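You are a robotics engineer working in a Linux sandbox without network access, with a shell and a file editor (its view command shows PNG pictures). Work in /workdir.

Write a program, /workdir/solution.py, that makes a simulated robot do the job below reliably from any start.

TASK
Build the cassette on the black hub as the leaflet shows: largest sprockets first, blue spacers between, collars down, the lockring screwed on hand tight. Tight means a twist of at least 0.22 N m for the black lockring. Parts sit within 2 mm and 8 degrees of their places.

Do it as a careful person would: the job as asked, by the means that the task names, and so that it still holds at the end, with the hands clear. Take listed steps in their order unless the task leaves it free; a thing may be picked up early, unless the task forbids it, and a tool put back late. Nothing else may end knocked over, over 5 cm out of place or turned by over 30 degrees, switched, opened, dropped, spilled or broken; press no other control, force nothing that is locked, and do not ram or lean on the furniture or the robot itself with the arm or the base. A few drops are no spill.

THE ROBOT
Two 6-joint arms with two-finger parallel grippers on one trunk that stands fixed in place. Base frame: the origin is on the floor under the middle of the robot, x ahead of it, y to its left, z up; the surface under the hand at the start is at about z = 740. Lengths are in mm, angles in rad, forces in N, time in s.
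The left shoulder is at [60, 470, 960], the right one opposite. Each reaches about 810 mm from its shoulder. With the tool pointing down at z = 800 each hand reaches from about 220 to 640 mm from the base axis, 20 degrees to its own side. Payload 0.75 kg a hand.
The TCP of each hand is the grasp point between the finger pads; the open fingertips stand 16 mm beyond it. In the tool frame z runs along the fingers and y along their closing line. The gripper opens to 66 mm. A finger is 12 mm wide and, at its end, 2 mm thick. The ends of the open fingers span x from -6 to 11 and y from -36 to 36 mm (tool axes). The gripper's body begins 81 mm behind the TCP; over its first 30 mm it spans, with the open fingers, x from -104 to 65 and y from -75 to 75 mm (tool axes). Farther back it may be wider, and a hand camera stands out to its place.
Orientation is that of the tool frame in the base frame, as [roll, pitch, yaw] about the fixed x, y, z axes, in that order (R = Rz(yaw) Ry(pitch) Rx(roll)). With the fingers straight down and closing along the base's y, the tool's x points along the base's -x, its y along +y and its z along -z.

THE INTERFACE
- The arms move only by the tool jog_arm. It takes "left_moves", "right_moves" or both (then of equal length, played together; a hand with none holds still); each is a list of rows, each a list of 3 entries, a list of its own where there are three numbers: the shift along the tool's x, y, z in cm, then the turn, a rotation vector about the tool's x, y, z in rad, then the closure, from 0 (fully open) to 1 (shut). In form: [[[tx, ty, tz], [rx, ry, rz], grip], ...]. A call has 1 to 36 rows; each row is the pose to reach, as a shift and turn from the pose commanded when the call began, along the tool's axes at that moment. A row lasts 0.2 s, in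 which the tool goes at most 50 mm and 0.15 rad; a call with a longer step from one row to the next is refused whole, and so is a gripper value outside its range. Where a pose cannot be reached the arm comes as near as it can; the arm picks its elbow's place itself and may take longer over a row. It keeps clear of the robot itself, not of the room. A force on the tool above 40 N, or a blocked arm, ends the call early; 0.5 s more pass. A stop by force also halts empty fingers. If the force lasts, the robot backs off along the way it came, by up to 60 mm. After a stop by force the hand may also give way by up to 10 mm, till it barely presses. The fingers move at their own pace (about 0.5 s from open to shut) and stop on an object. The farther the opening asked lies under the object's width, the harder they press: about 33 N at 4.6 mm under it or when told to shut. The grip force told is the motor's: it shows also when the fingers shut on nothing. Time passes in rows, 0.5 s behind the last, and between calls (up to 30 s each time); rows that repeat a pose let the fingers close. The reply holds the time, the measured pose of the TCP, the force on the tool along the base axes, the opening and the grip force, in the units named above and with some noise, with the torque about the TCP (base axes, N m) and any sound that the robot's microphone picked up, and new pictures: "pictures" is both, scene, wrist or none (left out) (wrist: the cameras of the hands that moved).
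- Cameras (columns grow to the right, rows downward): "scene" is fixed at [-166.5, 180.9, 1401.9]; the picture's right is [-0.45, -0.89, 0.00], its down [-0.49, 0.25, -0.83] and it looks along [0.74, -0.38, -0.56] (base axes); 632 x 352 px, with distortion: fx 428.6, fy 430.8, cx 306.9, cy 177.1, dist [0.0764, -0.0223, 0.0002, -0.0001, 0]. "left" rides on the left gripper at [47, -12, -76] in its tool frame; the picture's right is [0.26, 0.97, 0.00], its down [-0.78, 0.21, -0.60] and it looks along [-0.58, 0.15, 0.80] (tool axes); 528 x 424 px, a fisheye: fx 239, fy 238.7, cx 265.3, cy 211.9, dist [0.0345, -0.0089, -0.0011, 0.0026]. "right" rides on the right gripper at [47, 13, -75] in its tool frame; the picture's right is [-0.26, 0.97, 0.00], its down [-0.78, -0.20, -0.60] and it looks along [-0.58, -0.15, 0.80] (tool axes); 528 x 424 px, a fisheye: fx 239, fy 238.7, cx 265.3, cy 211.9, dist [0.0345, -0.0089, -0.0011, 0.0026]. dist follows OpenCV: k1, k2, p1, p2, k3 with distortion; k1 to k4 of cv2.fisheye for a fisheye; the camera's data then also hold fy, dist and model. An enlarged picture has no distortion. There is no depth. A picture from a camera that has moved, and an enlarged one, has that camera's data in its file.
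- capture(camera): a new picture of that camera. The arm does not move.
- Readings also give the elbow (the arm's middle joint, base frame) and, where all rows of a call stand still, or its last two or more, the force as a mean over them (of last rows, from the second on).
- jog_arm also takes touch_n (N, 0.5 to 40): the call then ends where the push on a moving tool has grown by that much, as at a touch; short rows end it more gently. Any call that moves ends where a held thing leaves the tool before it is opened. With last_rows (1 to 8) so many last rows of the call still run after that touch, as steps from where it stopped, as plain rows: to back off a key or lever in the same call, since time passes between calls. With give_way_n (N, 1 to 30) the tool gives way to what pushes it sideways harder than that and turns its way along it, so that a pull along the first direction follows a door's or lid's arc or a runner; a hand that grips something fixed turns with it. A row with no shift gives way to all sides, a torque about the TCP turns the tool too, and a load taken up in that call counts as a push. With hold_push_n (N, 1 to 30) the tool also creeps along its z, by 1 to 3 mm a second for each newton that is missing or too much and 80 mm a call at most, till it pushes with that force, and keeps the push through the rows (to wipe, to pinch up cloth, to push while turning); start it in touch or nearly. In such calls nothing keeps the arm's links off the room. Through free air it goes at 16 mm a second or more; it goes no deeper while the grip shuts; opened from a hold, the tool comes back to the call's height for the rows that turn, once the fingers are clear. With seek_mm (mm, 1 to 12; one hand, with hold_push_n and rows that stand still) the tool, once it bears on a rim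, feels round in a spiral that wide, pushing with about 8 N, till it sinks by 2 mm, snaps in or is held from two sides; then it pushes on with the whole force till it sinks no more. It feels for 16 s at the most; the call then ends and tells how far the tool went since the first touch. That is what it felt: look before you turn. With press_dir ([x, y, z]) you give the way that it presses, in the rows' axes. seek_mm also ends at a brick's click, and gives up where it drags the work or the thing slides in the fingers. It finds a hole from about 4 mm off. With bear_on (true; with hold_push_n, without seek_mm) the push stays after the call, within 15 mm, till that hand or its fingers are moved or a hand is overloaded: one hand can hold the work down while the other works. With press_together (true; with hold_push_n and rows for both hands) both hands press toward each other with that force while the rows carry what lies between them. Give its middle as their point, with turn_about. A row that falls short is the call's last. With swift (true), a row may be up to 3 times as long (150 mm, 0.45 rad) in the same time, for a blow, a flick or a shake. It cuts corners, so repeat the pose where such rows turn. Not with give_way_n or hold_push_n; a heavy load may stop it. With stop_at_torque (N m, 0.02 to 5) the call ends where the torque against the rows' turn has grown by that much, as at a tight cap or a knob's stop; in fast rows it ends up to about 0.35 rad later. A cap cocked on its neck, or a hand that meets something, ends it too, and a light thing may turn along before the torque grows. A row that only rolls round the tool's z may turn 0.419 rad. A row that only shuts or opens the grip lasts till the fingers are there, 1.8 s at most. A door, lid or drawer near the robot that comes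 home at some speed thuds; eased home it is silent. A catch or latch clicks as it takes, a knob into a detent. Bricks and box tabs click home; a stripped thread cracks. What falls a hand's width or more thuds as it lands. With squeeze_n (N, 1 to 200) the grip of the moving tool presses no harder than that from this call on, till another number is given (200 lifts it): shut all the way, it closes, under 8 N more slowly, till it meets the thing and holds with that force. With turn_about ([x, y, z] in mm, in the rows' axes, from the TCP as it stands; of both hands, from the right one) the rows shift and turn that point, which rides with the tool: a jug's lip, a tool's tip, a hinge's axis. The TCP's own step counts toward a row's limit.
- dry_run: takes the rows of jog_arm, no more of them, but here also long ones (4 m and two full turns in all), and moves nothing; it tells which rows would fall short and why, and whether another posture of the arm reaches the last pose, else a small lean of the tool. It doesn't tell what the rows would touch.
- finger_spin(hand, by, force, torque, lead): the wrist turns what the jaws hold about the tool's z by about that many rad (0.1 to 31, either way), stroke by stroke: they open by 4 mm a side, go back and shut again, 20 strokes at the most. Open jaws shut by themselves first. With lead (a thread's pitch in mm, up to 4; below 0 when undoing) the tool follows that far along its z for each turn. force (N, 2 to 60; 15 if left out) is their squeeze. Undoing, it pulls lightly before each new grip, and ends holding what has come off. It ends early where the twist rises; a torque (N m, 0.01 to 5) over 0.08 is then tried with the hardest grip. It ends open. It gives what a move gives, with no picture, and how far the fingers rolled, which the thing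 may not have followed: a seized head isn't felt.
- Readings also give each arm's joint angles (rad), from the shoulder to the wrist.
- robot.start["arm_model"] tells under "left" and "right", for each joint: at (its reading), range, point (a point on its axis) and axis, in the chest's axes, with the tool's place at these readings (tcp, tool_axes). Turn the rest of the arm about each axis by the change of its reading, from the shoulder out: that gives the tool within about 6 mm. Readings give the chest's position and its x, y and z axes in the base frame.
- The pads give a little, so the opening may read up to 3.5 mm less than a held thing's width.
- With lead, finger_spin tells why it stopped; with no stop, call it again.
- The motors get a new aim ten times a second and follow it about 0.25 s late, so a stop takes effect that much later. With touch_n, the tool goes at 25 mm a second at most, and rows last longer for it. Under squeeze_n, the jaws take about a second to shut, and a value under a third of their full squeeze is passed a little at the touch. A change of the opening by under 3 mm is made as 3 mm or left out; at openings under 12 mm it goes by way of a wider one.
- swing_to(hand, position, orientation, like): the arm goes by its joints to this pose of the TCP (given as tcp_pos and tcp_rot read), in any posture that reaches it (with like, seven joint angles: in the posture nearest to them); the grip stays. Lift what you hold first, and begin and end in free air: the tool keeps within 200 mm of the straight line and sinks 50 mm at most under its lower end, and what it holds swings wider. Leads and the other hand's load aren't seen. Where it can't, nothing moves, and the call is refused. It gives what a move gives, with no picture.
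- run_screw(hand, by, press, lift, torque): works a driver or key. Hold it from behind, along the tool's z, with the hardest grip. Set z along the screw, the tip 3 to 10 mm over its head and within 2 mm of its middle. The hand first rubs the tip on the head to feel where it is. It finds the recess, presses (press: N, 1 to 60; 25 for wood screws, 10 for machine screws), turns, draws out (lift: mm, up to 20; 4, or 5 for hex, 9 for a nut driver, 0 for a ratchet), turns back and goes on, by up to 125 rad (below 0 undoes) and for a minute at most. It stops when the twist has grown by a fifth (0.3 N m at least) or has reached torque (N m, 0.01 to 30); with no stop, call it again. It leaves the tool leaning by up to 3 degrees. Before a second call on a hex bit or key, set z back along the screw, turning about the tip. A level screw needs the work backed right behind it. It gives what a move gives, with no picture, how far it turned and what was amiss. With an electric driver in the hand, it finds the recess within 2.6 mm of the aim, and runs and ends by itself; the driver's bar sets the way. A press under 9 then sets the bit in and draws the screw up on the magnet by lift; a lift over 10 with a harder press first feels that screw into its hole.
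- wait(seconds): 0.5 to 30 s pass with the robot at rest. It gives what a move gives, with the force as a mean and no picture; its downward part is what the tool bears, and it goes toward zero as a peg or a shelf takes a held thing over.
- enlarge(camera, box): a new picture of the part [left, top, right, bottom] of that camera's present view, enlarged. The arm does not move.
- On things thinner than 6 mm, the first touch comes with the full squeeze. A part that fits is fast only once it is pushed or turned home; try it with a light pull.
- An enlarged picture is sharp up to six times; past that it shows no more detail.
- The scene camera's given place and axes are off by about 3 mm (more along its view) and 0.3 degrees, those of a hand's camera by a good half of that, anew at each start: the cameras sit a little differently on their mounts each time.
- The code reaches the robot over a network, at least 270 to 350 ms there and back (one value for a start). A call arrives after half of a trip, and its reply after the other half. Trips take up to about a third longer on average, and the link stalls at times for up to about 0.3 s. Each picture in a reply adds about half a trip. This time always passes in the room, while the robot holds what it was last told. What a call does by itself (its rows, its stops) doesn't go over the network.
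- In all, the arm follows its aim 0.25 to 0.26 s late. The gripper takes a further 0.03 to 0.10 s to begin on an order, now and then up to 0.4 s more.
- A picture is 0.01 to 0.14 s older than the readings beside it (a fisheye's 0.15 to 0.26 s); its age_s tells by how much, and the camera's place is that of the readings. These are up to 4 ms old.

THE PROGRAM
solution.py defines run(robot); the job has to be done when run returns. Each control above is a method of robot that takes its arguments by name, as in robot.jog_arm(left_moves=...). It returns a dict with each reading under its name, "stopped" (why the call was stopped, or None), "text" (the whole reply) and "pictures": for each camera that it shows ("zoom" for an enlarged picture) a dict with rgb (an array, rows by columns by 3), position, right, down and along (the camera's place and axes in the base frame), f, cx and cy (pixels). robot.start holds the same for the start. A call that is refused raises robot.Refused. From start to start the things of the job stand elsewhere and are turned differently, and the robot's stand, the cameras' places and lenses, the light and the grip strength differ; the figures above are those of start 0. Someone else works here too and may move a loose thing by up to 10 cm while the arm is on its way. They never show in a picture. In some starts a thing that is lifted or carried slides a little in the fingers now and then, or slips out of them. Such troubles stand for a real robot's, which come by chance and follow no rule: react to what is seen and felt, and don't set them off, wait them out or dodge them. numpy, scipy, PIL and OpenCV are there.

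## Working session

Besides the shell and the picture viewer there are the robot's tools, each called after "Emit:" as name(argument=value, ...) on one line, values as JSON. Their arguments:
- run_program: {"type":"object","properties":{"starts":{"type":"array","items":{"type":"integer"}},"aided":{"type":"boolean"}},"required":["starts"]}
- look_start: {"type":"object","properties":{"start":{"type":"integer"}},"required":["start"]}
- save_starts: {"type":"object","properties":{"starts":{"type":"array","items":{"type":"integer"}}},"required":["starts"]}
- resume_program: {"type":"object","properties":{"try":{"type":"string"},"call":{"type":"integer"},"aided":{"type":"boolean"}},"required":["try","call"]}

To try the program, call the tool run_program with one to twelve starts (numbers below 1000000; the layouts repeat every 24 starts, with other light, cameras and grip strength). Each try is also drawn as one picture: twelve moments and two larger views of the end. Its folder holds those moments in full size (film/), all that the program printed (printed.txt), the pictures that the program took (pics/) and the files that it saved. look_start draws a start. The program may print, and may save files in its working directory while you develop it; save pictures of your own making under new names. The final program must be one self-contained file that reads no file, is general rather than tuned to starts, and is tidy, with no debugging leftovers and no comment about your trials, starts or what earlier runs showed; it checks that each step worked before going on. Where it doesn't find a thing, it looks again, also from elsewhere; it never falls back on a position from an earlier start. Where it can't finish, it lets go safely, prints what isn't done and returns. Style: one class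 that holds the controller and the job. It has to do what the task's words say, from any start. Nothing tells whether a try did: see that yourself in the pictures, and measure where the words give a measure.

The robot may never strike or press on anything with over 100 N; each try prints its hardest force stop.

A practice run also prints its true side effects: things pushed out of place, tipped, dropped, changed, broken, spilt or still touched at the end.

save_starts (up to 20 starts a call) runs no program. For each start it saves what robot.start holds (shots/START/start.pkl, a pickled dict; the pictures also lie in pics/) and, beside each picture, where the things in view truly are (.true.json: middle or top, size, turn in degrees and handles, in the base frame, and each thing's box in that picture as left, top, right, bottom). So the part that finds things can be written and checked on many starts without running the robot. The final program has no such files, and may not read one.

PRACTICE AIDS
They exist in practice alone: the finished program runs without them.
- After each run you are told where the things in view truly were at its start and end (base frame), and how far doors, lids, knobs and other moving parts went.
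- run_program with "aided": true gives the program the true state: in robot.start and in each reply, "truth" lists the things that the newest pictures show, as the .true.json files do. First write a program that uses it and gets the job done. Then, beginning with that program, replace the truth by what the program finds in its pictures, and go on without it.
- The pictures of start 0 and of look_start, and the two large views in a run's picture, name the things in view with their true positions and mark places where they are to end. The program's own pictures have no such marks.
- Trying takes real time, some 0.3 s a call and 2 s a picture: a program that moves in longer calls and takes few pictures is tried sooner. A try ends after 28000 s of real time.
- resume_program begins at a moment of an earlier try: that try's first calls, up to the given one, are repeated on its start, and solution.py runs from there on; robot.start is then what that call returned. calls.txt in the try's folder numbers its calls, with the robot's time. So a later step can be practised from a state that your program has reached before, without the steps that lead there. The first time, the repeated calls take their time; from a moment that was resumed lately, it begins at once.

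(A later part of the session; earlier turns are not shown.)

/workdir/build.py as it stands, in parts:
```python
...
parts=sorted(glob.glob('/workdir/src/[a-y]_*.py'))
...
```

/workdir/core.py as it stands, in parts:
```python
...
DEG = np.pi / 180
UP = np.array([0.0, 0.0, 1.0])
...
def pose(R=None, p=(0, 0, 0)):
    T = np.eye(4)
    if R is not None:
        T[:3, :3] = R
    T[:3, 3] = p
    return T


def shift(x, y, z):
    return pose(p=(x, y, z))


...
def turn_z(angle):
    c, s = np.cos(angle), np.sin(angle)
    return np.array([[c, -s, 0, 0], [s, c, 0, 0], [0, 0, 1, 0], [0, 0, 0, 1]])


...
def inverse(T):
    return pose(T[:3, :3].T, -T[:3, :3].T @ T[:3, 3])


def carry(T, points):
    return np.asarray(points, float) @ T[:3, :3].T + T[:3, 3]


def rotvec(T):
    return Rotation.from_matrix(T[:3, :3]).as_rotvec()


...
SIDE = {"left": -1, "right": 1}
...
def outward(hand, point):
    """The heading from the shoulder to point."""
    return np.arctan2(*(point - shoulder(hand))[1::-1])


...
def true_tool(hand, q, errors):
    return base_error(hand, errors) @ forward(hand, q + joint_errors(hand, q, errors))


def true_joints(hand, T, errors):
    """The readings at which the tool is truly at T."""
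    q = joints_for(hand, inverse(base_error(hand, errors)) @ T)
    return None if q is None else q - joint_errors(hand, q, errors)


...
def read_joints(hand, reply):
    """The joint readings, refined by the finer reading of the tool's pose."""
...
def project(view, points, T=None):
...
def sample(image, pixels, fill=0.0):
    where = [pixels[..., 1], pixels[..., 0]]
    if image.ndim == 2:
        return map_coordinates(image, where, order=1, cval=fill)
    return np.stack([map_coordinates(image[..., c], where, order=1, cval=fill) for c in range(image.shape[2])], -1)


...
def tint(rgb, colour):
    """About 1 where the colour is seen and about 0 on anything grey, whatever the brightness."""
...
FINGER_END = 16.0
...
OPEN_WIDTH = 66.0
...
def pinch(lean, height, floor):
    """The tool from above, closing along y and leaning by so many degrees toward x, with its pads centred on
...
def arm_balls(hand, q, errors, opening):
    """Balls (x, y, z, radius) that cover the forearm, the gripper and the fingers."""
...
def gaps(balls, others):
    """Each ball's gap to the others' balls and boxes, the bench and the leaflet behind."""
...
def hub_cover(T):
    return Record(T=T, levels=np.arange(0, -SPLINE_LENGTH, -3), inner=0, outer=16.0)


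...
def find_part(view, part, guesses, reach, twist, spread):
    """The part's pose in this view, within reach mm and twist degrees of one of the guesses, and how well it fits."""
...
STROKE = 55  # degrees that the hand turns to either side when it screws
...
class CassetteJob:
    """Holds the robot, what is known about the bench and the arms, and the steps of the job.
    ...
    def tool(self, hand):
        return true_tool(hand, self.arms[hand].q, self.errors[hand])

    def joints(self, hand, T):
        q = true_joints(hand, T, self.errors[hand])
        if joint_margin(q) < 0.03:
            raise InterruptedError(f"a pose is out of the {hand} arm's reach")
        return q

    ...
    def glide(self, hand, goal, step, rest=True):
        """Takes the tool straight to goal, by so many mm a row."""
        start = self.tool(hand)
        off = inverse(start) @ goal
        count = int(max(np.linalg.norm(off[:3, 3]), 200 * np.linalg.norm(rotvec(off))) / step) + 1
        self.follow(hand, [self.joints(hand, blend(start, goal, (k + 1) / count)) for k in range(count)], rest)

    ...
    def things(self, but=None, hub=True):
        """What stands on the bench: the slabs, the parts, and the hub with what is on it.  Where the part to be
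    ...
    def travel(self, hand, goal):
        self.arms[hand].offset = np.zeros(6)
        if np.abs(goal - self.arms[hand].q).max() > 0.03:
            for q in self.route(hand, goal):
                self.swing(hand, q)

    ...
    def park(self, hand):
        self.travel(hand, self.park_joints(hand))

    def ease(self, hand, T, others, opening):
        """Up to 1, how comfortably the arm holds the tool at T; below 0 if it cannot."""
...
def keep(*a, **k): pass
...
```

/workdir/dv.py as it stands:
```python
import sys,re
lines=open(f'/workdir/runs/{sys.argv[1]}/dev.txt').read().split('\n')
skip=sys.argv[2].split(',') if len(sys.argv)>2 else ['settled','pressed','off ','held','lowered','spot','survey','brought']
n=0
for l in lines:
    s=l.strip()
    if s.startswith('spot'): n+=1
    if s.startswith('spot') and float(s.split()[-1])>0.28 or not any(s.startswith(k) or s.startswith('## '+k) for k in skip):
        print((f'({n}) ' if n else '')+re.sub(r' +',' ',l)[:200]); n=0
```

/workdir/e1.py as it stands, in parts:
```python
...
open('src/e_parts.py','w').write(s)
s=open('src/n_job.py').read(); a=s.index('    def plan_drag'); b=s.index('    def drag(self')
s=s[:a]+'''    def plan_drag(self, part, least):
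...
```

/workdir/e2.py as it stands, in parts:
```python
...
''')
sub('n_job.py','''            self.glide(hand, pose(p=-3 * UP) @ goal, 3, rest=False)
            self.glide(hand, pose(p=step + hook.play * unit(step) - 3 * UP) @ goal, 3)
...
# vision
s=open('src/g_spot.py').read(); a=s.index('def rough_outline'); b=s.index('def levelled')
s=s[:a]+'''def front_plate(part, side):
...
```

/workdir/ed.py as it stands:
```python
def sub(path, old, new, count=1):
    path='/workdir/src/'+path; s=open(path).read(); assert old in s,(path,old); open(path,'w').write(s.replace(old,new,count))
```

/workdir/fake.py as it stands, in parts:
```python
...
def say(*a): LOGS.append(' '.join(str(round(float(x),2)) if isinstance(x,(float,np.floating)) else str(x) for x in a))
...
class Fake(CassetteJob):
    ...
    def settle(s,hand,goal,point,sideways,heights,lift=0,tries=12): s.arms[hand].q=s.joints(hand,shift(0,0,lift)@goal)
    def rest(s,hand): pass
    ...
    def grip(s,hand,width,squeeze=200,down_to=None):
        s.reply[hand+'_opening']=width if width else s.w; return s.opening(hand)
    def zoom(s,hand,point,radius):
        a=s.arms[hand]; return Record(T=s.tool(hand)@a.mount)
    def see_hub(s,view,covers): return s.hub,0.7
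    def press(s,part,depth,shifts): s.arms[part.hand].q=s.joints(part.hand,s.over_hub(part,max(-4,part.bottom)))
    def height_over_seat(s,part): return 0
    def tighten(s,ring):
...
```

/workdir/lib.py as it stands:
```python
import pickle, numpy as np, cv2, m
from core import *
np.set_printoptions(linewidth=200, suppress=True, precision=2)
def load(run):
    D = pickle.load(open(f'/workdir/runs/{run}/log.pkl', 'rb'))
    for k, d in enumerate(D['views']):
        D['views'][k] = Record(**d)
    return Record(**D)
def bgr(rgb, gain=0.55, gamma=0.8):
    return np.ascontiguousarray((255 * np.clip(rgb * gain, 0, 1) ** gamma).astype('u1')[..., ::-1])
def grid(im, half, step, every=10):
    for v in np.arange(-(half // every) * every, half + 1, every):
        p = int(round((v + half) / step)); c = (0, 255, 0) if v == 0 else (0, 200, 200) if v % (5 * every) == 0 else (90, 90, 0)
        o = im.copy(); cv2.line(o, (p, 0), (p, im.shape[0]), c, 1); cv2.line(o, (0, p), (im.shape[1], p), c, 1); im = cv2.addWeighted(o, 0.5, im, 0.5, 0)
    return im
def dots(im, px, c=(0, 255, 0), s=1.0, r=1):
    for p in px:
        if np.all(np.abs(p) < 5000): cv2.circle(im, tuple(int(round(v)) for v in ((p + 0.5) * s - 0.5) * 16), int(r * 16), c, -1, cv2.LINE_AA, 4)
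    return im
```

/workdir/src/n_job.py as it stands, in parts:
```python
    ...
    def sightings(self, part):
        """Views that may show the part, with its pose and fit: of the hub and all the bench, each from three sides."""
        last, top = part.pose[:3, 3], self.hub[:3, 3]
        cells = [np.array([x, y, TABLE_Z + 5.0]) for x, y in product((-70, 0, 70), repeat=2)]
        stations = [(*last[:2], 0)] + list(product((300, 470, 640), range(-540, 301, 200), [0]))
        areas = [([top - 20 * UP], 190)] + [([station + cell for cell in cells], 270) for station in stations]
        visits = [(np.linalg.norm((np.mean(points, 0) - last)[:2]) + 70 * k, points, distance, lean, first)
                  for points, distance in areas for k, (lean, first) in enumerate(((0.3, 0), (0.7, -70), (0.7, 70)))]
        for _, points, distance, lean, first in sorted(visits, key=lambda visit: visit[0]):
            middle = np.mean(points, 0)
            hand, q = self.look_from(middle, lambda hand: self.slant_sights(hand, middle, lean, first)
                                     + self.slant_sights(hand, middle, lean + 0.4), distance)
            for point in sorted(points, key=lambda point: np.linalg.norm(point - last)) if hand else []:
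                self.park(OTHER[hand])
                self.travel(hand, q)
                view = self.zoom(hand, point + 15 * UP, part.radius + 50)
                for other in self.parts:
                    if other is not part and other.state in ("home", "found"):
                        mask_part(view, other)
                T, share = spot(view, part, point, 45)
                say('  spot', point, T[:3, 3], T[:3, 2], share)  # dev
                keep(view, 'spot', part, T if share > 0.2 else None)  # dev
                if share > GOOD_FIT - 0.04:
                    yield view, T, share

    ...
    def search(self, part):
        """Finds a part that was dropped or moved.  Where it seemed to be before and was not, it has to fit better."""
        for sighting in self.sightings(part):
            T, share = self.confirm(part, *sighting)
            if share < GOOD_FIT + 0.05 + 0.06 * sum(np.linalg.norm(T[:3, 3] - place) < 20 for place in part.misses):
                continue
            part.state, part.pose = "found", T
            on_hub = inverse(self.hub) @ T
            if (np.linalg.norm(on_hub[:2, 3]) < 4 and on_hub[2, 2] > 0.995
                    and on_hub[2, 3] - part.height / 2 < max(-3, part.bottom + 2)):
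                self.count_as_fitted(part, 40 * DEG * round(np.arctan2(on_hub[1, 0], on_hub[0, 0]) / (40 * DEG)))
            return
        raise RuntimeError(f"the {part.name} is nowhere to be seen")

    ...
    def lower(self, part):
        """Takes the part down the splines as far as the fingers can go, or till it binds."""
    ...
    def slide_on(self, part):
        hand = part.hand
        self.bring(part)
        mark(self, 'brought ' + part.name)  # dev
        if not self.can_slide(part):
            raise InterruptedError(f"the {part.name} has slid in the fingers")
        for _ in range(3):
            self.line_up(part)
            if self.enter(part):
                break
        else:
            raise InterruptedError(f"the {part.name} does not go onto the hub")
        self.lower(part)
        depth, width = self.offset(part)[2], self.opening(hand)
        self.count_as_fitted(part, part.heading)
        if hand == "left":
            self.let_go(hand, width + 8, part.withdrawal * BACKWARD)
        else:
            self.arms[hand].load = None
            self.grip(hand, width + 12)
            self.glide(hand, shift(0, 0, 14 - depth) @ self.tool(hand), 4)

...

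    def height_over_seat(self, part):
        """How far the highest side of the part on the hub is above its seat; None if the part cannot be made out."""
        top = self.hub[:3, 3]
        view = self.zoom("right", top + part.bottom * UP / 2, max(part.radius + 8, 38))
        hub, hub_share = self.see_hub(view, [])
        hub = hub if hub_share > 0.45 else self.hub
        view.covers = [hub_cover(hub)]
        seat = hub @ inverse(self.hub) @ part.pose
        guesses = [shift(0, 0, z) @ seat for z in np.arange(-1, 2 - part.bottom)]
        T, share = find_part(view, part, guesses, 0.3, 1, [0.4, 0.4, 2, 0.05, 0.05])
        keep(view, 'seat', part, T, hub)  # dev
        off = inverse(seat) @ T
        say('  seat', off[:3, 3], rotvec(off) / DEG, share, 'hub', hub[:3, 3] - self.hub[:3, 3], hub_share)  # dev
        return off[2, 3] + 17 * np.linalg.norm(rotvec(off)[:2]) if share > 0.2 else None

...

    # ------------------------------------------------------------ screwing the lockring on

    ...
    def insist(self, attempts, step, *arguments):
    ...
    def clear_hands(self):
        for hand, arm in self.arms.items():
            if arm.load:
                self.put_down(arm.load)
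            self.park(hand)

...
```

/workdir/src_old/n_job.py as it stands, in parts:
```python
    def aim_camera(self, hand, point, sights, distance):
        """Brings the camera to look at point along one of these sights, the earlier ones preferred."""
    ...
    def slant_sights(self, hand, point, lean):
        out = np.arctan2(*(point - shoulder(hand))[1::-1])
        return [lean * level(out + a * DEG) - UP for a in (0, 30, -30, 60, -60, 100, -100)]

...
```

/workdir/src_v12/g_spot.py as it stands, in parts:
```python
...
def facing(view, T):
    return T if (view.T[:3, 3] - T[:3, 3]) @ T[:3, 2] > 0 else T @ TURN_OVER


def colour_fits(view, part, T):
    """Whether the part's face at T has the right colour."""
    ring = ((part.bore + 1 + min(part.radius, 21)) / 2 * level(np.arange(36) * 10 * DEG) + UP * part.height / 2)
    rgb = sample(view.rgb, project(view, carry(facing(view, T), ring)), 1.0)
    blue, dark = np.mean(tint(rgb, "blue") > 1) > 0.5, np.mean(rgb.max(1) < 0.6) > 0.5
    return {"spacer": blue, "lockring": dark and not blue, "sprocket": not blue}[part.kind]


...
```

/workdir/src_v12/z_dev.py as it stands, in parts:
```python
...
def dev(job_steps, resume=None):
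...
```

View /workdir/v/m.png

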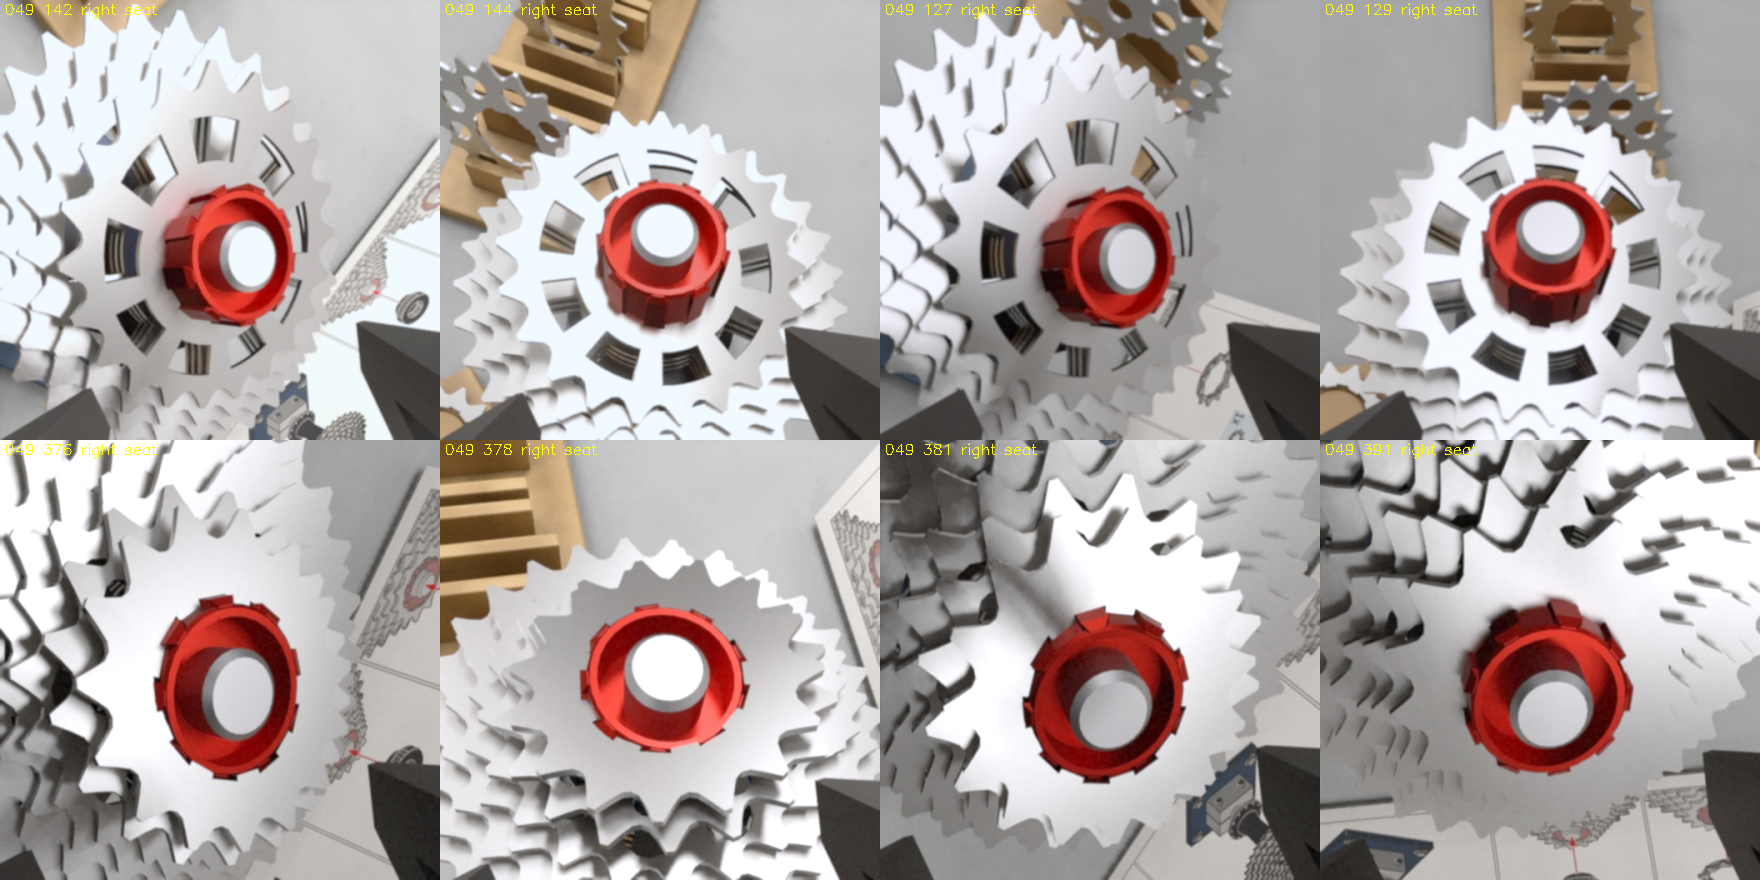

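```bash
cd /workdir && cp -r src src_v13 && python3 - <<'EOF'
from ed import sub
s=open('src/n_job.py').read()
a=s.index('    def height_over_seat(self, part):'); b=s.index('    # ------------------------------------------------------------ screwing the lockring on')
new='''    def see_on_hub(self, part):
        """The part's pose from its seat, be it somewhere down the splines or askew on their top, and its fit."""
        view = self.zoom("right", self.hub[:3, 3] + part.bottom * UP / 2, max(part.radius + 8, 38))
        hub, hub_share = self.see_hub(view, [])
        hub = hub if hub_share > 0.45 else self.hub
        seat = hub @ inverse(self.hub) @ part.pose
        guesses = [shift(0, 0, z) @ seat for z in np.arange(-1, 4 - part.bottom)]
        view.covers = []
        askew, fit = find_part(view, part, guesses[-5::2], 8, 20, [3, 3, 3, 0.05, 0.05])
        view.covers = [hub_cover(hub)]
        T, share = find_part(view, part, guesses[:-2], 0.3, 1, [0.4, 0.4, 2, 0.05, 0.05])
        T, share = (askew, fit) if fit > max(share + 0.1, 0.45) else (T, share)
        keep(view, 'seat', part, T, hub)  # dev
        say('  seat', (inverse(seat) @ T)[:3, 3], rotvec(inverse(seat) @ T) / DEG, share, fit, 'hub', hub[:3, 3] - self.hub[:3, 3], hub_share)  # dev
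        return inverse(seat) @ T, share

    def push_down(self, part, angle):
        """Pushes the part to its seat with the fingertips astride the hub."""
        top = self.hub[:3, 3]
        astride = pose(p=top) @ turn_z(outward("right", top) + angle) @ pinch(14, 0, 0)
        self.park("left")
        self.grip("right", 39)
        self.travel("right", self.joints("right", shift(0, 0, 25) @ astride))
        self.glide("right", shift(0, 0, 8) @ astride, 3)
        self.settle("right", shift(0, 0, 6) @ astride, (0, 0, FINGER_END), 0.5, (-1, 3))
        self.glide("right", shift(0, 0, part.bottom + part.height - 4) @ astride, 1)
        self.glide("right", shift(0, 0, 4) @ self.tool("right"), 2)
        self.grip("right", 52)
        self.glide("right", shift(0, 0, 14) @ astride, 4)

    def check_seat(self, part):
        """Makes sure that the part is on the hub and all the way down."""
        top, (least_fit, highest) = self.hub[:3, 3], (0.2, 4.5) if part.kind == "spacer" else (0.34, 1.5)
        for attempt, first in enumerate((0, 50, -50, 0)):
            if attempt or part.hand == "left":
                self.park("left")
                self.aim_camera("right", top - 10 * UP, self.slant_sights("right", top, 0.6, first), 150)
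            off, share = self.see_on_hub(part)
            if share > least_fit and -2 < off[2, 3] + 17 * np.linalg.norm(rotvec(off)[:2]) < highest:
                return
            if attempt and share > 0.45 and part.bottom + off[2, 3] > -2:
                part.state, part.pose = "found", part.pose @ off
                raise InterruptedError(f"the {part.name} lies askew on the hub")
            if attempt in (1, 2):
                self.push_down(part, (attempt - 1) * STROKE * DEG)
        part.state = "lost"
        raise InterruptedError(f"the {part.name} is not on its seat")

'''
open('src/n_job.py','w').write(s[:a]+new+s[b:])
sub('n_job.py','''        self.lower(part)
        depth, width''','''        self.lower(part)
        self.rest(hand)
        depth, width''')
sub('n_job.py','''it has to fit better."""
        for sighting''','''it has to fit better."""
        for hand in SIDE:
            self.park(hand)
            self.grip(hand, OPEN_WIDTH)
        for sighting in self.sightings(part):'''[:-len(' in self.sightings(part):')])
EOF
sed -i 's/def height_over_seat(s,part): return 0/def see_on_hub(s,part): return np.eye(4),0.6/' fake.py
sed -n 40,52p src/n_job.py; python3 build.py; grep -n "" runs/049_start147/calls.txt | sed -n '362,368p;396,402p' | cut -c1-200; ls runs/049_start147 | head -50
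```

```text
        view = self.zoom(hand, centre, part.radius + 16)
        plate = T @ shift(0, 0, front_plate(part, (view.T[:3, 3] - centre) @ normal)[1])
        T, share = max((close_in(view, part, guess) for guess in (plate, mirrored(first_view, plate))), key=second)
        say('  confirm', T[:3, 3], T[:3, 2], share)  # dev
        keep(view, 'confirm', part, T)  # dev
        return T, share

    def search(self, part):
        """Finds a part that was dropped or moved.  Where it seemed to be before and was not, it has to fit better."""
        for hand in SIDE:
            self.park(hand)
            self.grip(hand, OPEN_WIDTH)
        for sighting in self.sightings(part):
362:362 790.1 s jog_arm
363:363 793.4 s jog_arm
364:364 793.8 s enlarge
365:365 795.5 s jog_arm
366:366 798.2 s jog_arm
367:367 798.5 s enlarge
368:368 802.4 s jog_arm
396:396 864.0 s jog_arm
397:397 867.7 s jog_arm
398:398 868.1 s enlarge
399:399 870.2 s jog_arm
400:400 875.7 s jog_arm
401:401 876.1 s enlarge
402:402 878.0 s jog_arm
calls.txt
dev.txt
film
film.png
log.pkl
pics
printed.txt
solution.py
state_116.pkl
state_134.pkl
state_147.pkl
state_165.pkl
state_181.pkl
state_198.pkl
state_214.pkl
state_228.pkl
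state_240.pkl
state_256.pkl
state_275.pkl
state_291.pkl
state_309.pkl
state_329.pkl
state_339.pkl
state_353.pkl
state_36.pkl
state_398.pkl
state_413.pkl
state_57.pkl
state_82.pkl
state_97.pkl
```

```bash
cd /workdir && python3 - <<'EOF'
from ed import sub
sub('n_job.py','if other is not part and other.state in ("home", "found"):','if other is not part and other.kind == part.kind and other.state in ("home", "found"):')
sub('g_spot.py','''    rgb = sample(view.rgb, project(view, carry(facing(view, T), ring)), 1.0)
    blue, dark = np.mean(tint(rgb, "blue") > 1) > 0.5, np.mean(rgb.max(1) < 0.6) > 0.5
''','''    pixels = project(view, carry(facing(view, T), ring))
    rgb = sample(view.rgb, pixels[sample(view.free, pixels) > 0.5])
    blue, dark = (np.sum(test) > max(len(rgb) / 2, 6) for test in (tint(rgb, "blue") > 1, rgb.max(1) < 0.6))
''')
EOF
cat > src/zz_r147.py <<'EOF'
def steps(job):
    for part in job.parts[-2:]:
        job.insist(20, job.mount, part)
    job.clear_hands()
run = dev(steps, resume=('049_start147', 398))
EOF
python3 build.py src/z_dev.py src/zz_r147.py; python3 fake.py 0 | tail -14; cat t_spot2.py | head -40
```

```text
== layout 0 [416.5   56.    -1.31] [ 457.   -287.     -1.71]
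   sprocket cluster   carry 493 grasp left face True 0.0 1.0 0.43 0.19 20.83
   first spacer       carry 399 grasp right rim True 0.0 1.0 0.81 0.77 89.32
   21-tooth sprocket  carry 549 grasp left face True 0.0 1.0 0.8 0.29 33.41
   second spacer      carry 380 grasp right rim True 0.0 1.0 0.81 0.77 89.36
   19-tooth sprocket  carry 379 grasp left face True 0.0 1.0 0.21 0.24 21.69
   third spacer       carry 432 grasp right rim True 0.0 1.0 0.87 0.77 90.35
   17-tooth sprocket  carry 513 grasp left face True 0.0 1.0 0.87 0.34 40.44
   15-tooth sprocket  carry 484 grasp left face True 0.0 1.0 0.57 0.35 38.62
   13-tooth sprocket  carry 419 grasp right rim True 0.0 1.0 0.74 0.74 84.71
   11-tooth sprocket  carry 364 grasp right rim True 0.0 1.0 0.87 0.77 90.66
   lockring           carry 398 grasp right rim True 0.0 1.0 0.84 0.77 90.3|ring margin 0.64|ring margin 0.83|ring margin 0.64
   rows 2295 cpu 7
import sys,time,glob,importlib
from show import *
from PIL import Image
import core_old
def full(run,v):
    Z=sorted(glob.glob(f'runs/{run}/pics/*_zoom.png'),key=lambda x:int(x.split('/')[-1].split('_')[0])); f=[Z[[id(w) for w in D.views if w.fisheye is None].index(id(v))]]
    rgb=cv2.GaussianBlur(np.asarray(Image.open(f[0]).convert('RGB'),np.float32),(0,0),1.0); v.rgb=rgb/v.balance; return prep(v)
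run=sys.argv[1]; D=load(run); part=P['sprocket cluster']
pts=[np.array(l.split('[')[1].split(']')[0].split(),float) for l in open(f'runs/{run}/dev.txt') if l.startswith('  spot')]
V=[v for v in D.views if getattr(v,'tag','')=='spot']
for v,pt in list(zip(V,pts))[int(sys.argv[2]):int(sys.argv[3])]:
    if v.part!=part.name: continue
    full(run,v); out=[]
    for f in (core_old.spot,spot):
        v.maps={}; t0=time.time(); T,sh=f(v,part,pt,45); out+=[T[:3,3].round(),T[:3,2],round(sh,2),'%.1fs |'%(time.time()-t0)]
    print(v.call,*out,flush=True)
```

Emit:
resume_program(try="049_start147", call=398)

```text
start 147: the program ran to its end; ended at 1550 s after 344 calls; force stops 0; side effects: none; picture: runs/050_start147/film.png
truly, at the start (base frame, mm): sprocket cluster middle [522.0, 44.0, 812.0], turned 95.0 degrees; blue spacer middle [434.0, -287.0, 763.0], turned -61.0 degrees; twenty-one-tooth sprocket middle [513.0, 124.0, 794.0], turned 5.0 degrees; blue spacer middle [516.0, -435.0, 763.0], turned -61.0 degrees; nineteen-tooth sprocket middle [523.0, 5.0, 790.0], turned 5.0 degrees; blue spacer middle [548.0, -320.0, 763.0], turned -61.0 degrees; seventeen-tooth sprocket middle [510.0, 164.0, 786.0], turned 5.0 degrees; fifteen-tooth sprocket middle [518.0, 85.0, 782.0], turned -85.0 degrees; thirteen-tooth sprocket middle [507.0, -246.0, 764.0], turned -61.0 degrees; eleven-tooth sprocket middle [475.0, -361.0, 764.0], turned -61.0 degrees; black lockring middle [590.0, -394.0, 757.0], turned -61.0 degrees; sprocket holder middle [518.0, 84.0, 759.0], turned -85.0 degrees; yellow scrap tray middle [620.0, 290.0, 755.0], turned -90.0 degrees
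truly, at the end (base frame, mm): sprocket cluster middle [510.0, -105.0, 868.0], turned -90.0 degrees; blue spacer middle [510.0, -105.0, 875.0], turned 40.0 degrees; twenty-one-tooth sprocket middle [510.0, -105.0, 877.0], turned -90.0 degrees; nineteen-tooth sprocket middle [510.0, -105.0, 881.0], turned -89.0 degrees; seventeen-tooth sprocket middle [510.0, -105.0, 885.0], turned -90.0 degrees; fifteen-tooth sprocket middle [510.0, -105.0, 888.0], turned -90.0 degrees; thirteen-tooth sprocket middle [510.0, -105.0, 893.0], turned -90.0 degrees; eleven-tooth sprocket middle [510.0, -105.0, 897.0], turned -130.0 degrees; black lockring middle [510.0, -105.0, 899.0], turned 63.0 degrees; peg board middle [511.0, -341.0, 752.0], turned -61.0 degrees; new ratchet ring middle [470.0, 550.0, 744.0], turned -90.0 degrees; black freehub body middle [500.0, 615.0, 760.0], turned -90.0 degrees
Trouble: the 11-tooth sprocket lies askew on the hub
Trouble: the fingers missed the 11-tooth sprocket
Trouble: the 11-tooth sprocket does not go onto the hub
Trouble: the 11-tooth sprocket does not go onto the hub
Trouble: the 11-tooth sprocket does not go onto the hub
```

```bash
cd /workdir && python3 dv.py 050_start147 settled,survey,spot | cut -c1-170 | head -150
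```

```text
 seat [ 1.28 -0.6 1.87] [ 1.01 3.65 -0.13] 0.65 0.65 hub [ 0.14 -0.5 -0.98] 0.65
 seat [ 1.28 -0.6 1.86] [ 1.03 3.62 -0.13] 0.64 0.64 hub [ 0.14 -0.53 -0.97] 0.64
TROUBLE the 11-tooth sprocket lies askew on the hub
 grasp right rim True 2.5 0.5 0.66 0.76 38.06
 close [0.03 0.24 0.17] [ 0.1 -0.21 0.03] 0.65
 take right rim True 2.5 0.5 0.73 0.76
 gripped 53.6 32.7 [0.49 0.16 1.18] [-10.0, -9.8, 0.8]
TROUBLE the fingers missed the 11-tooth sprocket
(10)  spot [ 508.4 -108.48 877.91] [ 507.78 -109.29 896.74] [-0.07 -0.04 1. ] 0.48
 confirm [ 507.78 -109.55 899.2 ] [-0.05 -0.03 1. ] 0.62
 grasp right rim True 2.5 0.5 0.65 0.74 37.41
 close [ 0.4 -1.76 -0.25] [-0.18 0.35 -0.01] 0.65
 take right rim True 2.5 0.5 0.68 0.77
 gripped 46.2 32.7 [-1.34 2.29 -0.17] [-0.3, -0.5, 6.8]
 wide 0.57
 held [ 0.49 -3.73 0.85] [-1.01 -3.66 0.77] 0.67 hub [-0.19 0.57 -0.13] 0.63
 off [ 0.01 -3.06 13.92] [-0.89 -3.69 0.81]
## brought 11-tooth sprocket call 457 t 983.0 real 1134
 held [0.72 0.52 0.21] [ 0.01 -0.05 -0.01] 0.69 hub [-0.61 0.4 0. ] 0.69
 off [-1.21 -0.75 4.57] [-0.28 0.68 0.05]
 pressed [-1.29 -0.35 1.33] [-8.2, -8.4, 8.9] 46.2
 pressed [-0.8 -0.95 1.46] [6.1, 5.1, 13.2] 46.2
 pressed [ 1.12 -0.39 1.35] [-6.9, -5.7, 5.7] 46.2
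 pressed [-1.99 -0.23 1.42] [5.3, 5.5, 14.2] 46.2
 held [-0.4 -0.59 -0.07] [-0.16 0.04 0. ] 0.69 hub [-0.3 0.65 -0.14] 0.72
 off [-2.04 -0.63 1.5 ] [-0.45 0.42 0.14]
 held [-0.2 0.32 0.7 ] [ 0.15 -0. -0.04] 0.69 hub [-0.45 0.46 -0.01] 0.7
 off [-1.37 -0.02 6.72] [ 0.06 0.57 -0.17]
 pressed [-1.77 -1.27 2.06] [-7.7, -7.5, 6.9] 46.2
 pressed [ 0.66 -0.3 1.68] [7.1, 7.6, 13.9] 46.2
 held [ 0.11 -0.4 -0.67] [-0.17 0.03 0.05] 0.68 hub [-0.43 0.73 -0.43] 0.7
 off [ 0.83 -0.45 1.43] [-0.69 0.54 -0.13]
 held [ 0.06 0.07 -0.16] [ 0.05 -0.04 -0.01] 0.67 hub [-0.62 0.62 0.03] 0.7
 off [-1.32 -0.22 3.49] [-0.22 0.45 -0.25]
 pressed [-1.12 -1.13 1.12] [-7.9, -6.6, 5.9] 46.2
 pressed [-0.63 -0.88 1.17] [1.1, 2.3, 9.9] 46.2
 pressed [1.14 0.59 1.03] [4.0, 3.0, 10.9] 46.2
 held [0.02 0.05 0.17] [-0.04 -0.03 0.01] 0.67 hub [-0.46 0.56 -0.25] 0.71
 off [1.3 0.56 1.47] [-0.43 0.25 0.04]
TROUBLE the 11-tooth sprocket does not go onto the hub
 wide 0.68
 held [-0.06 0.13 -0.1 ] [ 0.04 0.05 -0.04] 0.68 hub [-0.58 0.5 -0.12] 0.66
 off [-0.42 -0.21 13.23] [-0. -0.02 -0.1 ]
## brought 11-tooth sprocket call 499 t 1054.2 real 1627
 held [1.01 0.98 0.78] [ 0.25 -0.45 0.05] 0.67 hub [-0.47 0.11 -0.04] 0.69
 off [1.77 0.86 2.23] [-0.05 -0.01 0.1 ]
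 pressed [-0.95 -0.19 2.38] [-5.4, -5.5, 9.2] 46.2
 pressed [-0.77 -0.33 1.95] [-6.2, -6.2, 9.1] 46.2
 pressed [ 0.1 -0.48 2.02] [-2.5, -3.1, 10.4] 46.2
 pressed [-0.34 -1.15 2. ] [0.3, 1.1, 12.6] 46.2
 held [-1.12 -1.07 -0.61] [-0.25 0.42 0.01] 0.69 hub [-0.31 0.63 -0.18] 0.72
 off [-1.25 -1.75 1.55] [-0.64 0.86 0.11]
 held [0.23 0.1 0.17] [-0. -0.05 -0.02] 0.69 hub [-0.55 0.37 0.06] 0.7
 off [ 0.71 -0.89 4.45] [-0.45 0.08 0.05]
 pressed [-0.04 -0.11 1.57] [-9.4, -8.0, 7.2] 46.2
 pressed [-1.01 -0.53 1.64] [-2.1, -3.1, 8.5] 46.2
 pressed [ 0.31 -0.73 1.51] [2.7, 2.6, 11.7] 46.2
 pressed [-0.1 -0.67 1.63] [-5.0, -4.5, 8.1] 46.2
 held [ 0.08 0. -0.21] [-0.05 -0.02 0.04] 0.7 hub [-0.62 0.37 -0.11] 0.72
 off [-0.1 -0.66 1.59] [-0.2 0.32 -0.09]
 held [-0.53 -0.19 0.03] [-0.03 0.08 -0.08] 0.7 hub [-0.34 0.6 -0.16] 0.68
 off [-0.35 0.12 9.19] [ 0.14 0. -0.09]
 pressed [-0.9 -0.94 1.56] [-6.6, -5.2, 7.2] 46.2
 pressed [ 0.36 -0.49 1.48] [0.3, 1.1, 12.6] 46.2
 pressed [-0.72 -0.69 1.44] [0.6, 1.1, 10.9] 46.2
 pressed [ 0.18 -0.12 1.47] [-1.5, -2.0, 9.6] 46.2
 held [ 0.44 -0.11 -0.23] [ 0.07 -0.07 0.07] 0.66 hub [-0.54 0.73 -0.42] 0.72
 off [ 0.45 -0.07 1.51] [-0.57 0.37 0.3 ]
TROUBLE the 11-tooth sprocket does not go onto the hub
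 wide 0.71
 held [0.11 0.19 0.32] [ 0.01 -0.07 -0. ] 0.71 hub [-0.43 0.57 0.14] 0.67
 off [ 0.71 1.08 11.34] [ 0.04 -0.3 -0.14]
## brought 11-tooth sprocket call 541 t 1129.9 real 2265
 held [ 0.14 0.38 -0.2 ] [-0.01 -0.01 -0.01] 0.68 hub [-0.63 0.5 -0.02] 0.7
 off [-0.27 0.55 2.61] [-0.12 0.2 -0.06]
 pressed [-1.21 -0.48 1.35] [-6.4, -6.2, 7.5] 46.2
 pressed [-0.5 -0.32 1.38] [-3.3, -2.4, 9.1] 46.2
 pressed [-0.49 -0.65 1.36] [3.2, 2.5, 12.4] 46.2
 pressed [ 0.97 -0.44 1.09] [-0.4, 1.3, 10.4] 46.2
 held [-0.39 -0.6 0.23] [-0.07 0.1 0. ] 0.69 hub [-0.42 0.68 -0.16] 0.72
 off [ 0.82 -0.9 1.48] [-0.77 0.59 -0.02]
 held [-0.04 0.48 -0.22] [-0.01 -0.03 -0.03] 0.68 hub [-0.61 0.4 -0.09] 0.71
 off [-0.02 -0.03 3.21] [-0.24 0.32 -0.21]
 pressed [-1.87 -0.99 1.56] [-1.9, -0.6, 10.2] 46.2
 pressed [ 0.78 -0.39 1.3 ] [-6.3, -5.0, 6.4] 46.2
 pressed [-1.1 -0.64 1.55] [6.4, 5.7, 12.8] 46.2
 pressed [1.11 0.03 1.42] [-6.7, -6.1, 6.6] 46.2
 held [-0.01 -0.24 0.03] [ 0.05 -0.01 0.05] 0.68 hub [-0.61 0.45 -0.24] 0.72
 off [ 1.12 -0.15 1.6 ] [-0.38 0.51 -0.01]
 held [-0.05 0.02 0.39] [-0.01 -0. -0.02] 0.66 hub [-0.4 0.53 0.2 ] 0.7
 off [-0.01 0.14 4.46] [-0.07 0.23 0.12]
 pressed [-1.57 -1.05 1.57] [-1.2, -1.1, 10.4] 46.2
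 held [-0.21 -0.14 -0.48] [-0.1 0.06 -0.05] 0.66 hub [-0.17 0.75 -0.36] 0.72
 off [-1.54 -1.01 1.64] [-0.37 0.43 -0.08]
TROUBLE the 11-tooth sprocket does not go onto the hub
(1)  spot [ 283.49 -136.47 745. ] [ 285.47 -134.24 741.7 ] [-0.01 0.01 1. ] 0.55
 confirm [ 284.99 -133.67 742.35] [-0. 0. 1.] 0.68
 grasp right rim True 2.5 0.5 0.79 0.77 44.55
 close [-0.48 -1.53 0.13] [ 0.28 0.1 -0.05] 0.68
 take right rim True 2.5 0.5 0.78 0.77
 gripped 45.9 33.4 [-0.63 0.55 -3.33] [-2.2, -5.6, 17.3]
 wide 0.69
 held [-0.42 -1.54 0.06] [0.12 0.02 0.11] 0.69 hub [-0.33 0.51 0.23] 0.67
 off [-0.55 -0.21 12.74] [ 0.29 -0.12 -0.07]
## brought 11-tooth sprocket call 615 t 1279.8 real 2830
 held [ 0.71 -0.17 -0.05] [ 0.05 -0.24 -0.04] 0.71 hub [-0.52 0.68 0.19] 0.69
 off [-0.47 0.06 3.17] [ 0.2 0.37 -0.15]
 pressed [ 0.2 0.14 -3.56] [-3.0, -2.2, 8.6] 45.9
 held [-0.86 0.19 0.02] [-0.06 0.41 0. ] 0.62 hub [-0.32 0.54 -0.05] 0.73
 off [-0.64 0.08 -3.3 ] [-0.01 0.06 -0.17]
 seat [-0.55 0.28 -0.15] [ 0.05 0.02 -0.12] 0.59 0.56 hub [-0.69 0.34 -1.08] 0.71
## done 11-tooth sprocket call 625 t 1295.4 real 2898
 grasp right rim True 0.0 1.0 0.72 0.77 83.15
 close [ 0.64 1.69 -0.75] [-0.08 -0.15 0. ] 0.46
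 take right rim True 0.0 1.0 0.71 0.77
 gripped 37.4 33.1 [0.33 0.44 0.08] [4.5, 1.2, 0.4]
 held [-1.2 1.23 0.47] [ 0.21 0.22 -0. ] 0.54 hub [-0.31 0.44 0.13] 0.7
 off [-0.01 0.62 28.61] [-0.1 0.12 -0.16]
## brought lockring call 643 t 1330.2 real 2924
 held [-0.03 -0.75 -0.02] [-0.1 -0.19 0. ] 0.52 hub [ 3.21 2.47 -4.56] 0.42
 off [ 0.77 -0.78 4.73] [-0.38 -0.42 -0.12]
 pressed [ 0.1 0.06 -3.11] [-9.0, -8.0, 4.5] 37.4
 held [-0.06 0.52 -0.05] [ 0.14 -0.1 -0. ] 0.56 hub [-0.45 0.69 -0.22] 0.35
 off [ 0.29 0.45 -2.81] [-0.12 -0.16 -0.15]
 ring [-0.73 -0.79 4.36] [-0. -0. 1.] 0.74
 stroke 0 False [0. 0.02] 1.0 17.6
 stroke 1 False [ 0. -0.] 0.8 17.6
 stroke 2 False [0. 0.05] 0.9 20.0
 ring [-0.6 -1.06 3.76] [-0. -0. 1.] 0.7
 stroke 3 False [0. 0.05] -0.3 18.9
 stroke 4 False [0. 0.02] -0.3 19.0
 stroke 5 False [0. 0.02] 0.0 19.5
 ring [-0.52 -1.06 2.67] [-0. 0. 1.] 0.72
 stroke 6 False [0. 0.05] -0.1 18.3
 stroke 7 False [ 0. -0.01] -0.5 19.2
 stroke 8 False [0. 0.07] 1.6 19.3
 ring [-0.71 -1.03 2.08] [-0. -0. 1.] 0.7
 stroke 9 False [0. 0.06] -0.1 19.3
 stroke 10 False [0. 0.01] 0.3 18.9
 stroke 11 False [0. 0.02] -0.3 18.5
 ring [-0.77 -1.07 0.99] [-0. -0. 1.] 0.7
 stroke 12 False [0. 0.22] -0.2 19.0
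 ring [-0.58 -1.18 1.21] [-0. -0. 1.] 0.69
 stroke 13 True [0. 0.39 0.45] 1.5 32.7
 ring [-0.89 -0.92 1.2 ] [-0. 0. 1.] 0.74
## done lockring call 741 t 1543.9 real 3207
## end call 742 t 1549.5 real 3210
```

```bash
cd /workdir && python3 build.py src/z_dev.py && grep -n -B8 -A10 "STOP" runs/049_start135/dev.txt | cut -c1-200 | head -60; echo; grep -n -B16 -A12 "missed the lockring" runs/049_start141/dev.txt | cut -c1-200
```

```text
80-## done second spacer call 173 t 389.6 real 432
81-  grasp right face True 0.0 1.0 0.36 None 7.21
82-  close [-2.43  2.33 -1.59] [0.07 0.07 2.74] 0.49
83-  take right face True 0.0 1.0 0.37 None
84-    settled 2 0.72 -0.02
85-  gripped 0.8 30.6 [ 0.38 -0.43 -0.17] [1.4, 1.2, 0.7]
86-  meeting left face True 1.0 0.8 0.33 0.42 [ 54.9   15.88  91.45   9.58  49.39 -31.96]
87-  route lacks right 0.87 3 [ -4.57 120.33]
88:call 184 jog_arm t 423.8 STOP stopped in row 7 (right hand): the force on the tool passed its limit at 40 N (the readings are from after the stop); the commanded pose is now the measured one [] [30
89:  STOP right stopped in row 7 (right hand): the force on the tool passed its limit at 40 N (the readings are from after the stop); the commanded pose is now the measured one [ 0.   23.27  0.28  0.6
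90-TROUBLE stopped in row 7 (right hand): the force on the tool passed its limit at 40 N (the readings are from after the stop); the commanded pose is now the measured one
91-  meeting left face True 1.0 0.85 0.32 0.42 [  56.33   38.88   49.1     3.54   94.44 -104.92]
92-  close [ 0.29 -0.15 -1.28] [-0.74  0.06  1.02] 0.68
93-  take left face True 0.0 1.0 0.86 0.32
94-    settled 1 0.64 0.74
95-  gripped 1.0 31.3 [ 0.58 -0.34 -0.53] [0.0, -2.4, -0.5]
96-    wide 0.58
97-  held [ 0.49 -2.46 -0.61] [-0.24  0.25 -0.42] 0.58 hub [ 0.63 -1.22 -0.16] 0.75
98-       off [-0.82 -1.65 12.74] [-0.07  0.43 -0.45]
99-## brought 19-tooth sprocket call 212 t 511.1 real 646

203-  ring [-0.26 -0.89  3.79] [0. 0. 1.] 0.69
204-    settled 0 0.56 -0.63
205-  stroke 0 False [0.   0.03] -0.2 19.2
206-    settled 0 0.46 -0.7
207-  stroke 1 False [0.   0.04] -0.3 19.0
208-    settled 1 0.44 0.4
209-  stroke 2 False [0.   0.05] -1.2 19.0
210-  ring [-0.24 -0.89  3.13] [0. 0. 1.] 0.73
211-    settled 0 0.3 -0.03
212-  stroke 3 False [0.   0.03] 0.1 18.0
213-    settled 0 0.64 -0.48
214-  stroke 4 False [0.   0.04] -0.5 19.0
215-    settled 0 1.06 -0.22
216-  stroke 5 False [0.   0.05] 0.5 18.8
217-  ring [-0.31 -0.74  2.25] [ 0. -0.  1.] 0.72
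218-    settled 0 1.46 1.47
219:TROUBLE the fingers missed the lockring
220-  ring [-0.24 -0.65  2.25] [0. 0. 1.] 0.68
221-    settled 0 0.89 -0.67
222-  stroke 0 False [0.   0.04] 1.1 18.6
223-    settled 0 0.66 0.88
224-  stroke 1 False [0.   0.09] 0.7 18.7
225-    settled 0 1.21 -0.4
226-  stroke 2 False [0.   0.02] -0.3 19.2
227-  ring [-0.13 -0.88  1.11] [0. 0. 1.] 0.69
228-    settled 0 1.18 1.39
229-  stroke 3 False [0.   0.09] 0.4 18.7
230-  ring [-0.35 -0.8   0.79] [0. 0. 1.] 0.72
231-    settled 0 1.18 -0.5
```

```bash
cd /workdir && sed -n 88,89p runs/049_start135/dev.txt; cat calls.py; python3 calls.py 049_start135 178 188 | cut -c1-260; sed -n 180,190p runs/049_start135/calls.txt; ls runs/049_start135/film; python3 calls.py 049_start141 1 1 >/dev/null; cat runs/049_start135/printed.txt
```

```text
call 184 jog_arm t 423.8 STOP stopped in row 7 (right hand): the force on the tool passed its limit at 40 N (the readings are from after the stop); the commanded pose is now the measured one [] [300.2, 420.3, 1080.1] [478.7, -15.9, 825.7]
  STOP right stopped in row 7 (right hand): the force on the tool passed its limit at 40 N (the readings are from after the stop); the commanded pose is now the measured one [ 0.   23.27  0.28  0.63 -0.38  1.03]
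from lib import *
import sys
D=load(sys.argv[1]); a,b=map(int,sys.argv[2:4])
for n,(name,k,r) in enumerate(D.log,1):
    if a<=n<=b:
        h=k.get('hand') or k.get('camera') or ('left' if 'left_moves' in k else 'right')
        rows=k.get(h+'_moves')
        s=f'{n} {name} {h} rows={len(rows) if rows else 0}'
        if h+'_tcp_pos' in r: s+=f" t={r['t']} pos={r[h+'_tcp_pos']} open={r[h+'_opening']} F={r[h+'_ft_force']} q={np.round(np.delete(r[h+'_joint angles'],2)/DEG,1)} {r.get('stopped') or ''} {r.get('heard') or ''}"
        print(s)
178 jog_arm right rows=11 t=404.0 pos=[460.3, -20.2, 817.8] open=19.5 F=[2.3, 4.3, -2.1] q=[  58.9   45.8   95.9 -123.1   41.2  148.2]  
179 jog_arm right rows=10 t=406.9 pos=[481.5, -13.3, 805.6] open=19.5 F=[-3.1, -3.5, -0.4] q=[  57.1   49.5   90.3 -123.    38.9  146.1]  
180 jog_arm right rows=1 t=407.9 pos=[485.0, -12.7, 806.4] open=19.5 F=[-6.5, -9.2, 4.7] q=[  56.9   49.8   89.6 -122.3   38.8  145.6]  
181 jog_arm right rows=1 t=409.0 pos=[485.0, -10.9, 807.6] open=19.5 F=[-3.7, -3.3, 3.0] q=[  56.8   49.8   89.5 -123.2   38.8  146.2]  
182 jog_arm right rows=3 t=410.4 pos=[485.7, -11.7, 807.3] open=0.8 F=[1.4, 1.2, 0.7] q=[  56.7   49.8   89.5 -123.1   38.7  146.1]  
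183 jog_arm right rows=13 t=413.8 pos=[479.5, -15.8, 822.4] open=0.8 F=[6.5, 13.7, -20.8] q=[  57.    45.8   91.1 -115.5   35.4  138.9]  
184 jog_arm right rows=15 t=423.8 pos=[478.7, -15.9, 825.7] open=0.8 F=[-0.3, -1.3, -0.2] q=[  57.    45.3   91.3 -114.9   35.   139.9] stopped in row 7 (right hand): the force on the tool passed its limit at 40 N (the readings are from after the stop); the co
185 swing_to right rows=0 t=424.8 pos=[478.9, -17.0, 824.6] open=0.8 F=[-2.1, -3.4, -0.5] q=[  57.    45.3   91.3 -114.2   35.   139.4]  
186 swing_to left rows=0 t=425.9 pos=[300.2, 420.4, 1080.1] open=9.5 F=[-1.6, 1.1, -1.0] q=[ 11.6 -21.5 107.9   0.   93.5  11.5]  
187 jog_arm right rows=6 t=427.9 pos=[478.8, -16.0, 838.7] open=0.8 F=[3.4, 3.3, -2.1] q=[  57.1   43.4   91.4 -111.4   34.2  136.5]  
188 jog_arm right rows=10 t=438.1 pos=[484.3, -6.3, 937.7] open=0.8 F=[-0.5, -0.5, -1.7] q=[  57.1   34.1   91.4 -111.1   34.1  136.5]  
180 407.9 s jog_arm
181 409.0 s jog_arm
182 410.4 s jog_arm
183 413.8 s jog_arm
184 423.8 s jog_arm
185 424.8 s swing_to
186 425.9 s swing_to
187 427.9 s jog_arm
188 438.1 s jog_arm
189 443.8 s jog_arm
190 448.6 s jog_arm
00_0s.png
01_44s.png
02_85s.png
03_125s.png
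04_184s.png
05_254s.png
06_360s.png
07_503s.png
08_688s.png
09_811s.png
10_949s.png
11_1110s.png
Trouble: stopped in row 7 (right hand): the force on the tool passed its limit at 40 N (the readings are from after the stop); the commanded pose is now the measured one
The cassette is built and its lockring is tight.
```

```bash
cd /workdir && cat > t_lift.py <<'EOF'
from lib import *
import sys
D=load('049_start135')
st=pickle.load(open('runs/049_start135/state_173.pkl','rb'))
job=CassetteJob.__new__(CassetteJob); vars(job).update(st)
part=job.parts[4]; others=job.things(part)
r=D.log[181][2]; q=read_joints('right',r); T=true_tool('right',q,job.errors['right'])
print(T, job.hub[:3,3], job.places)
for z in range(0,60,5):
    q=true_joints('right',shift(0,0,z)@T,job.errors['right']); b=arm_balls('right',q,job.errors['right'],1); g=gaps(b,others)
    print(z,np.round(q/DEG,1),g.argmin(),g.min().round(1),b[g.argmin()], job.ease('right',shift(0,0,z)@T,others,19.5))
EOF
python3 t_lift.py; python3 show.py 600 plain 049_start135:175-179
```

```text
[[ -0.36  -0.36   0.86 493.17]
 [ -0.14   0.93   0.34 -16.77]
 [ -0.92   0.    -0.38 807.53]
 [  0.     0.     0.     1.  ]] [ 517.21 -104.    899.24] {'board': array([ 401.86, -307.51,   -0.96]), 'holder': array([499.3,  70. ,  -1.2]), 'foot': array([ 517.42, -104.58,   -1.57])}
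0 [  56.7   49.8   89.5 -123.1   38.7  146.1] 0 7.0 [440.9  -99.34 839.77  22.  ] 0.36768294309186544
5 [  56.7   49.1   89.7 -122.6   38.4  145.4] 0 3.0 [440.9  -99.34 844.77  22.  ] 0.17121318587426768
10 [  56.7   48.4   89.9 -122.1   38.2  144.7] 0 -0.7 [440.9  -99.34 849.77  22.  ] 0.021115712880690175
15 [  56.7   47.7   90.1 -121.5   37.9  144. ] 0 -3.8 [440.9  -99.34 854.77  22.  ] 0.011959935652472333
20 [  56.7   47.    90.3 -120.9   37.7  143.3] 0 -6.4 [440.9  -99.34 859.77  22.  ] 0.004678656895287014
25 [  56.7   46.3   90.5 -120.3   37.4  142.5] 0 -8.0 [440.9  -99.34 864.77  22.  ] -0.0006265049168253695
30 [  56.7   45.6   90.6 -119.6   37.2  141.7] 0 -8.5 [440.9  -99.34 869.77  22.  ] -0.030254695336485022
35 [  56.7   44.9   90.8 -119.    36.9  140.9] 0 -7.9 [440.9  -99.34 874.77  22.  ] -0.1893722704177885
40 [  56.7   44.2   90.9 -118.3   36.7  140.1] 13 -7.2 [463.95 -43.7  862.73  26.  ] -0.3066810100575824
45 [  56.7   43.6   91.  -117.6   36.4  139.2] 13 -8.0 [463.95 -43.7  867.73  26.  ] -0.3659527153215536
50 [  56.7   42.9   91.1 -116.9   36.2  138.3] 13 -7.9 [463.95 -43.7  872.73  26.  ] -0.35595554058143947
55 [  56.7   42.3   91.1 -116.1   36.   137.4] 13 -6.7 [463.95 -43.7  877.73  26.  ] -0.27847392545112876
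1
```

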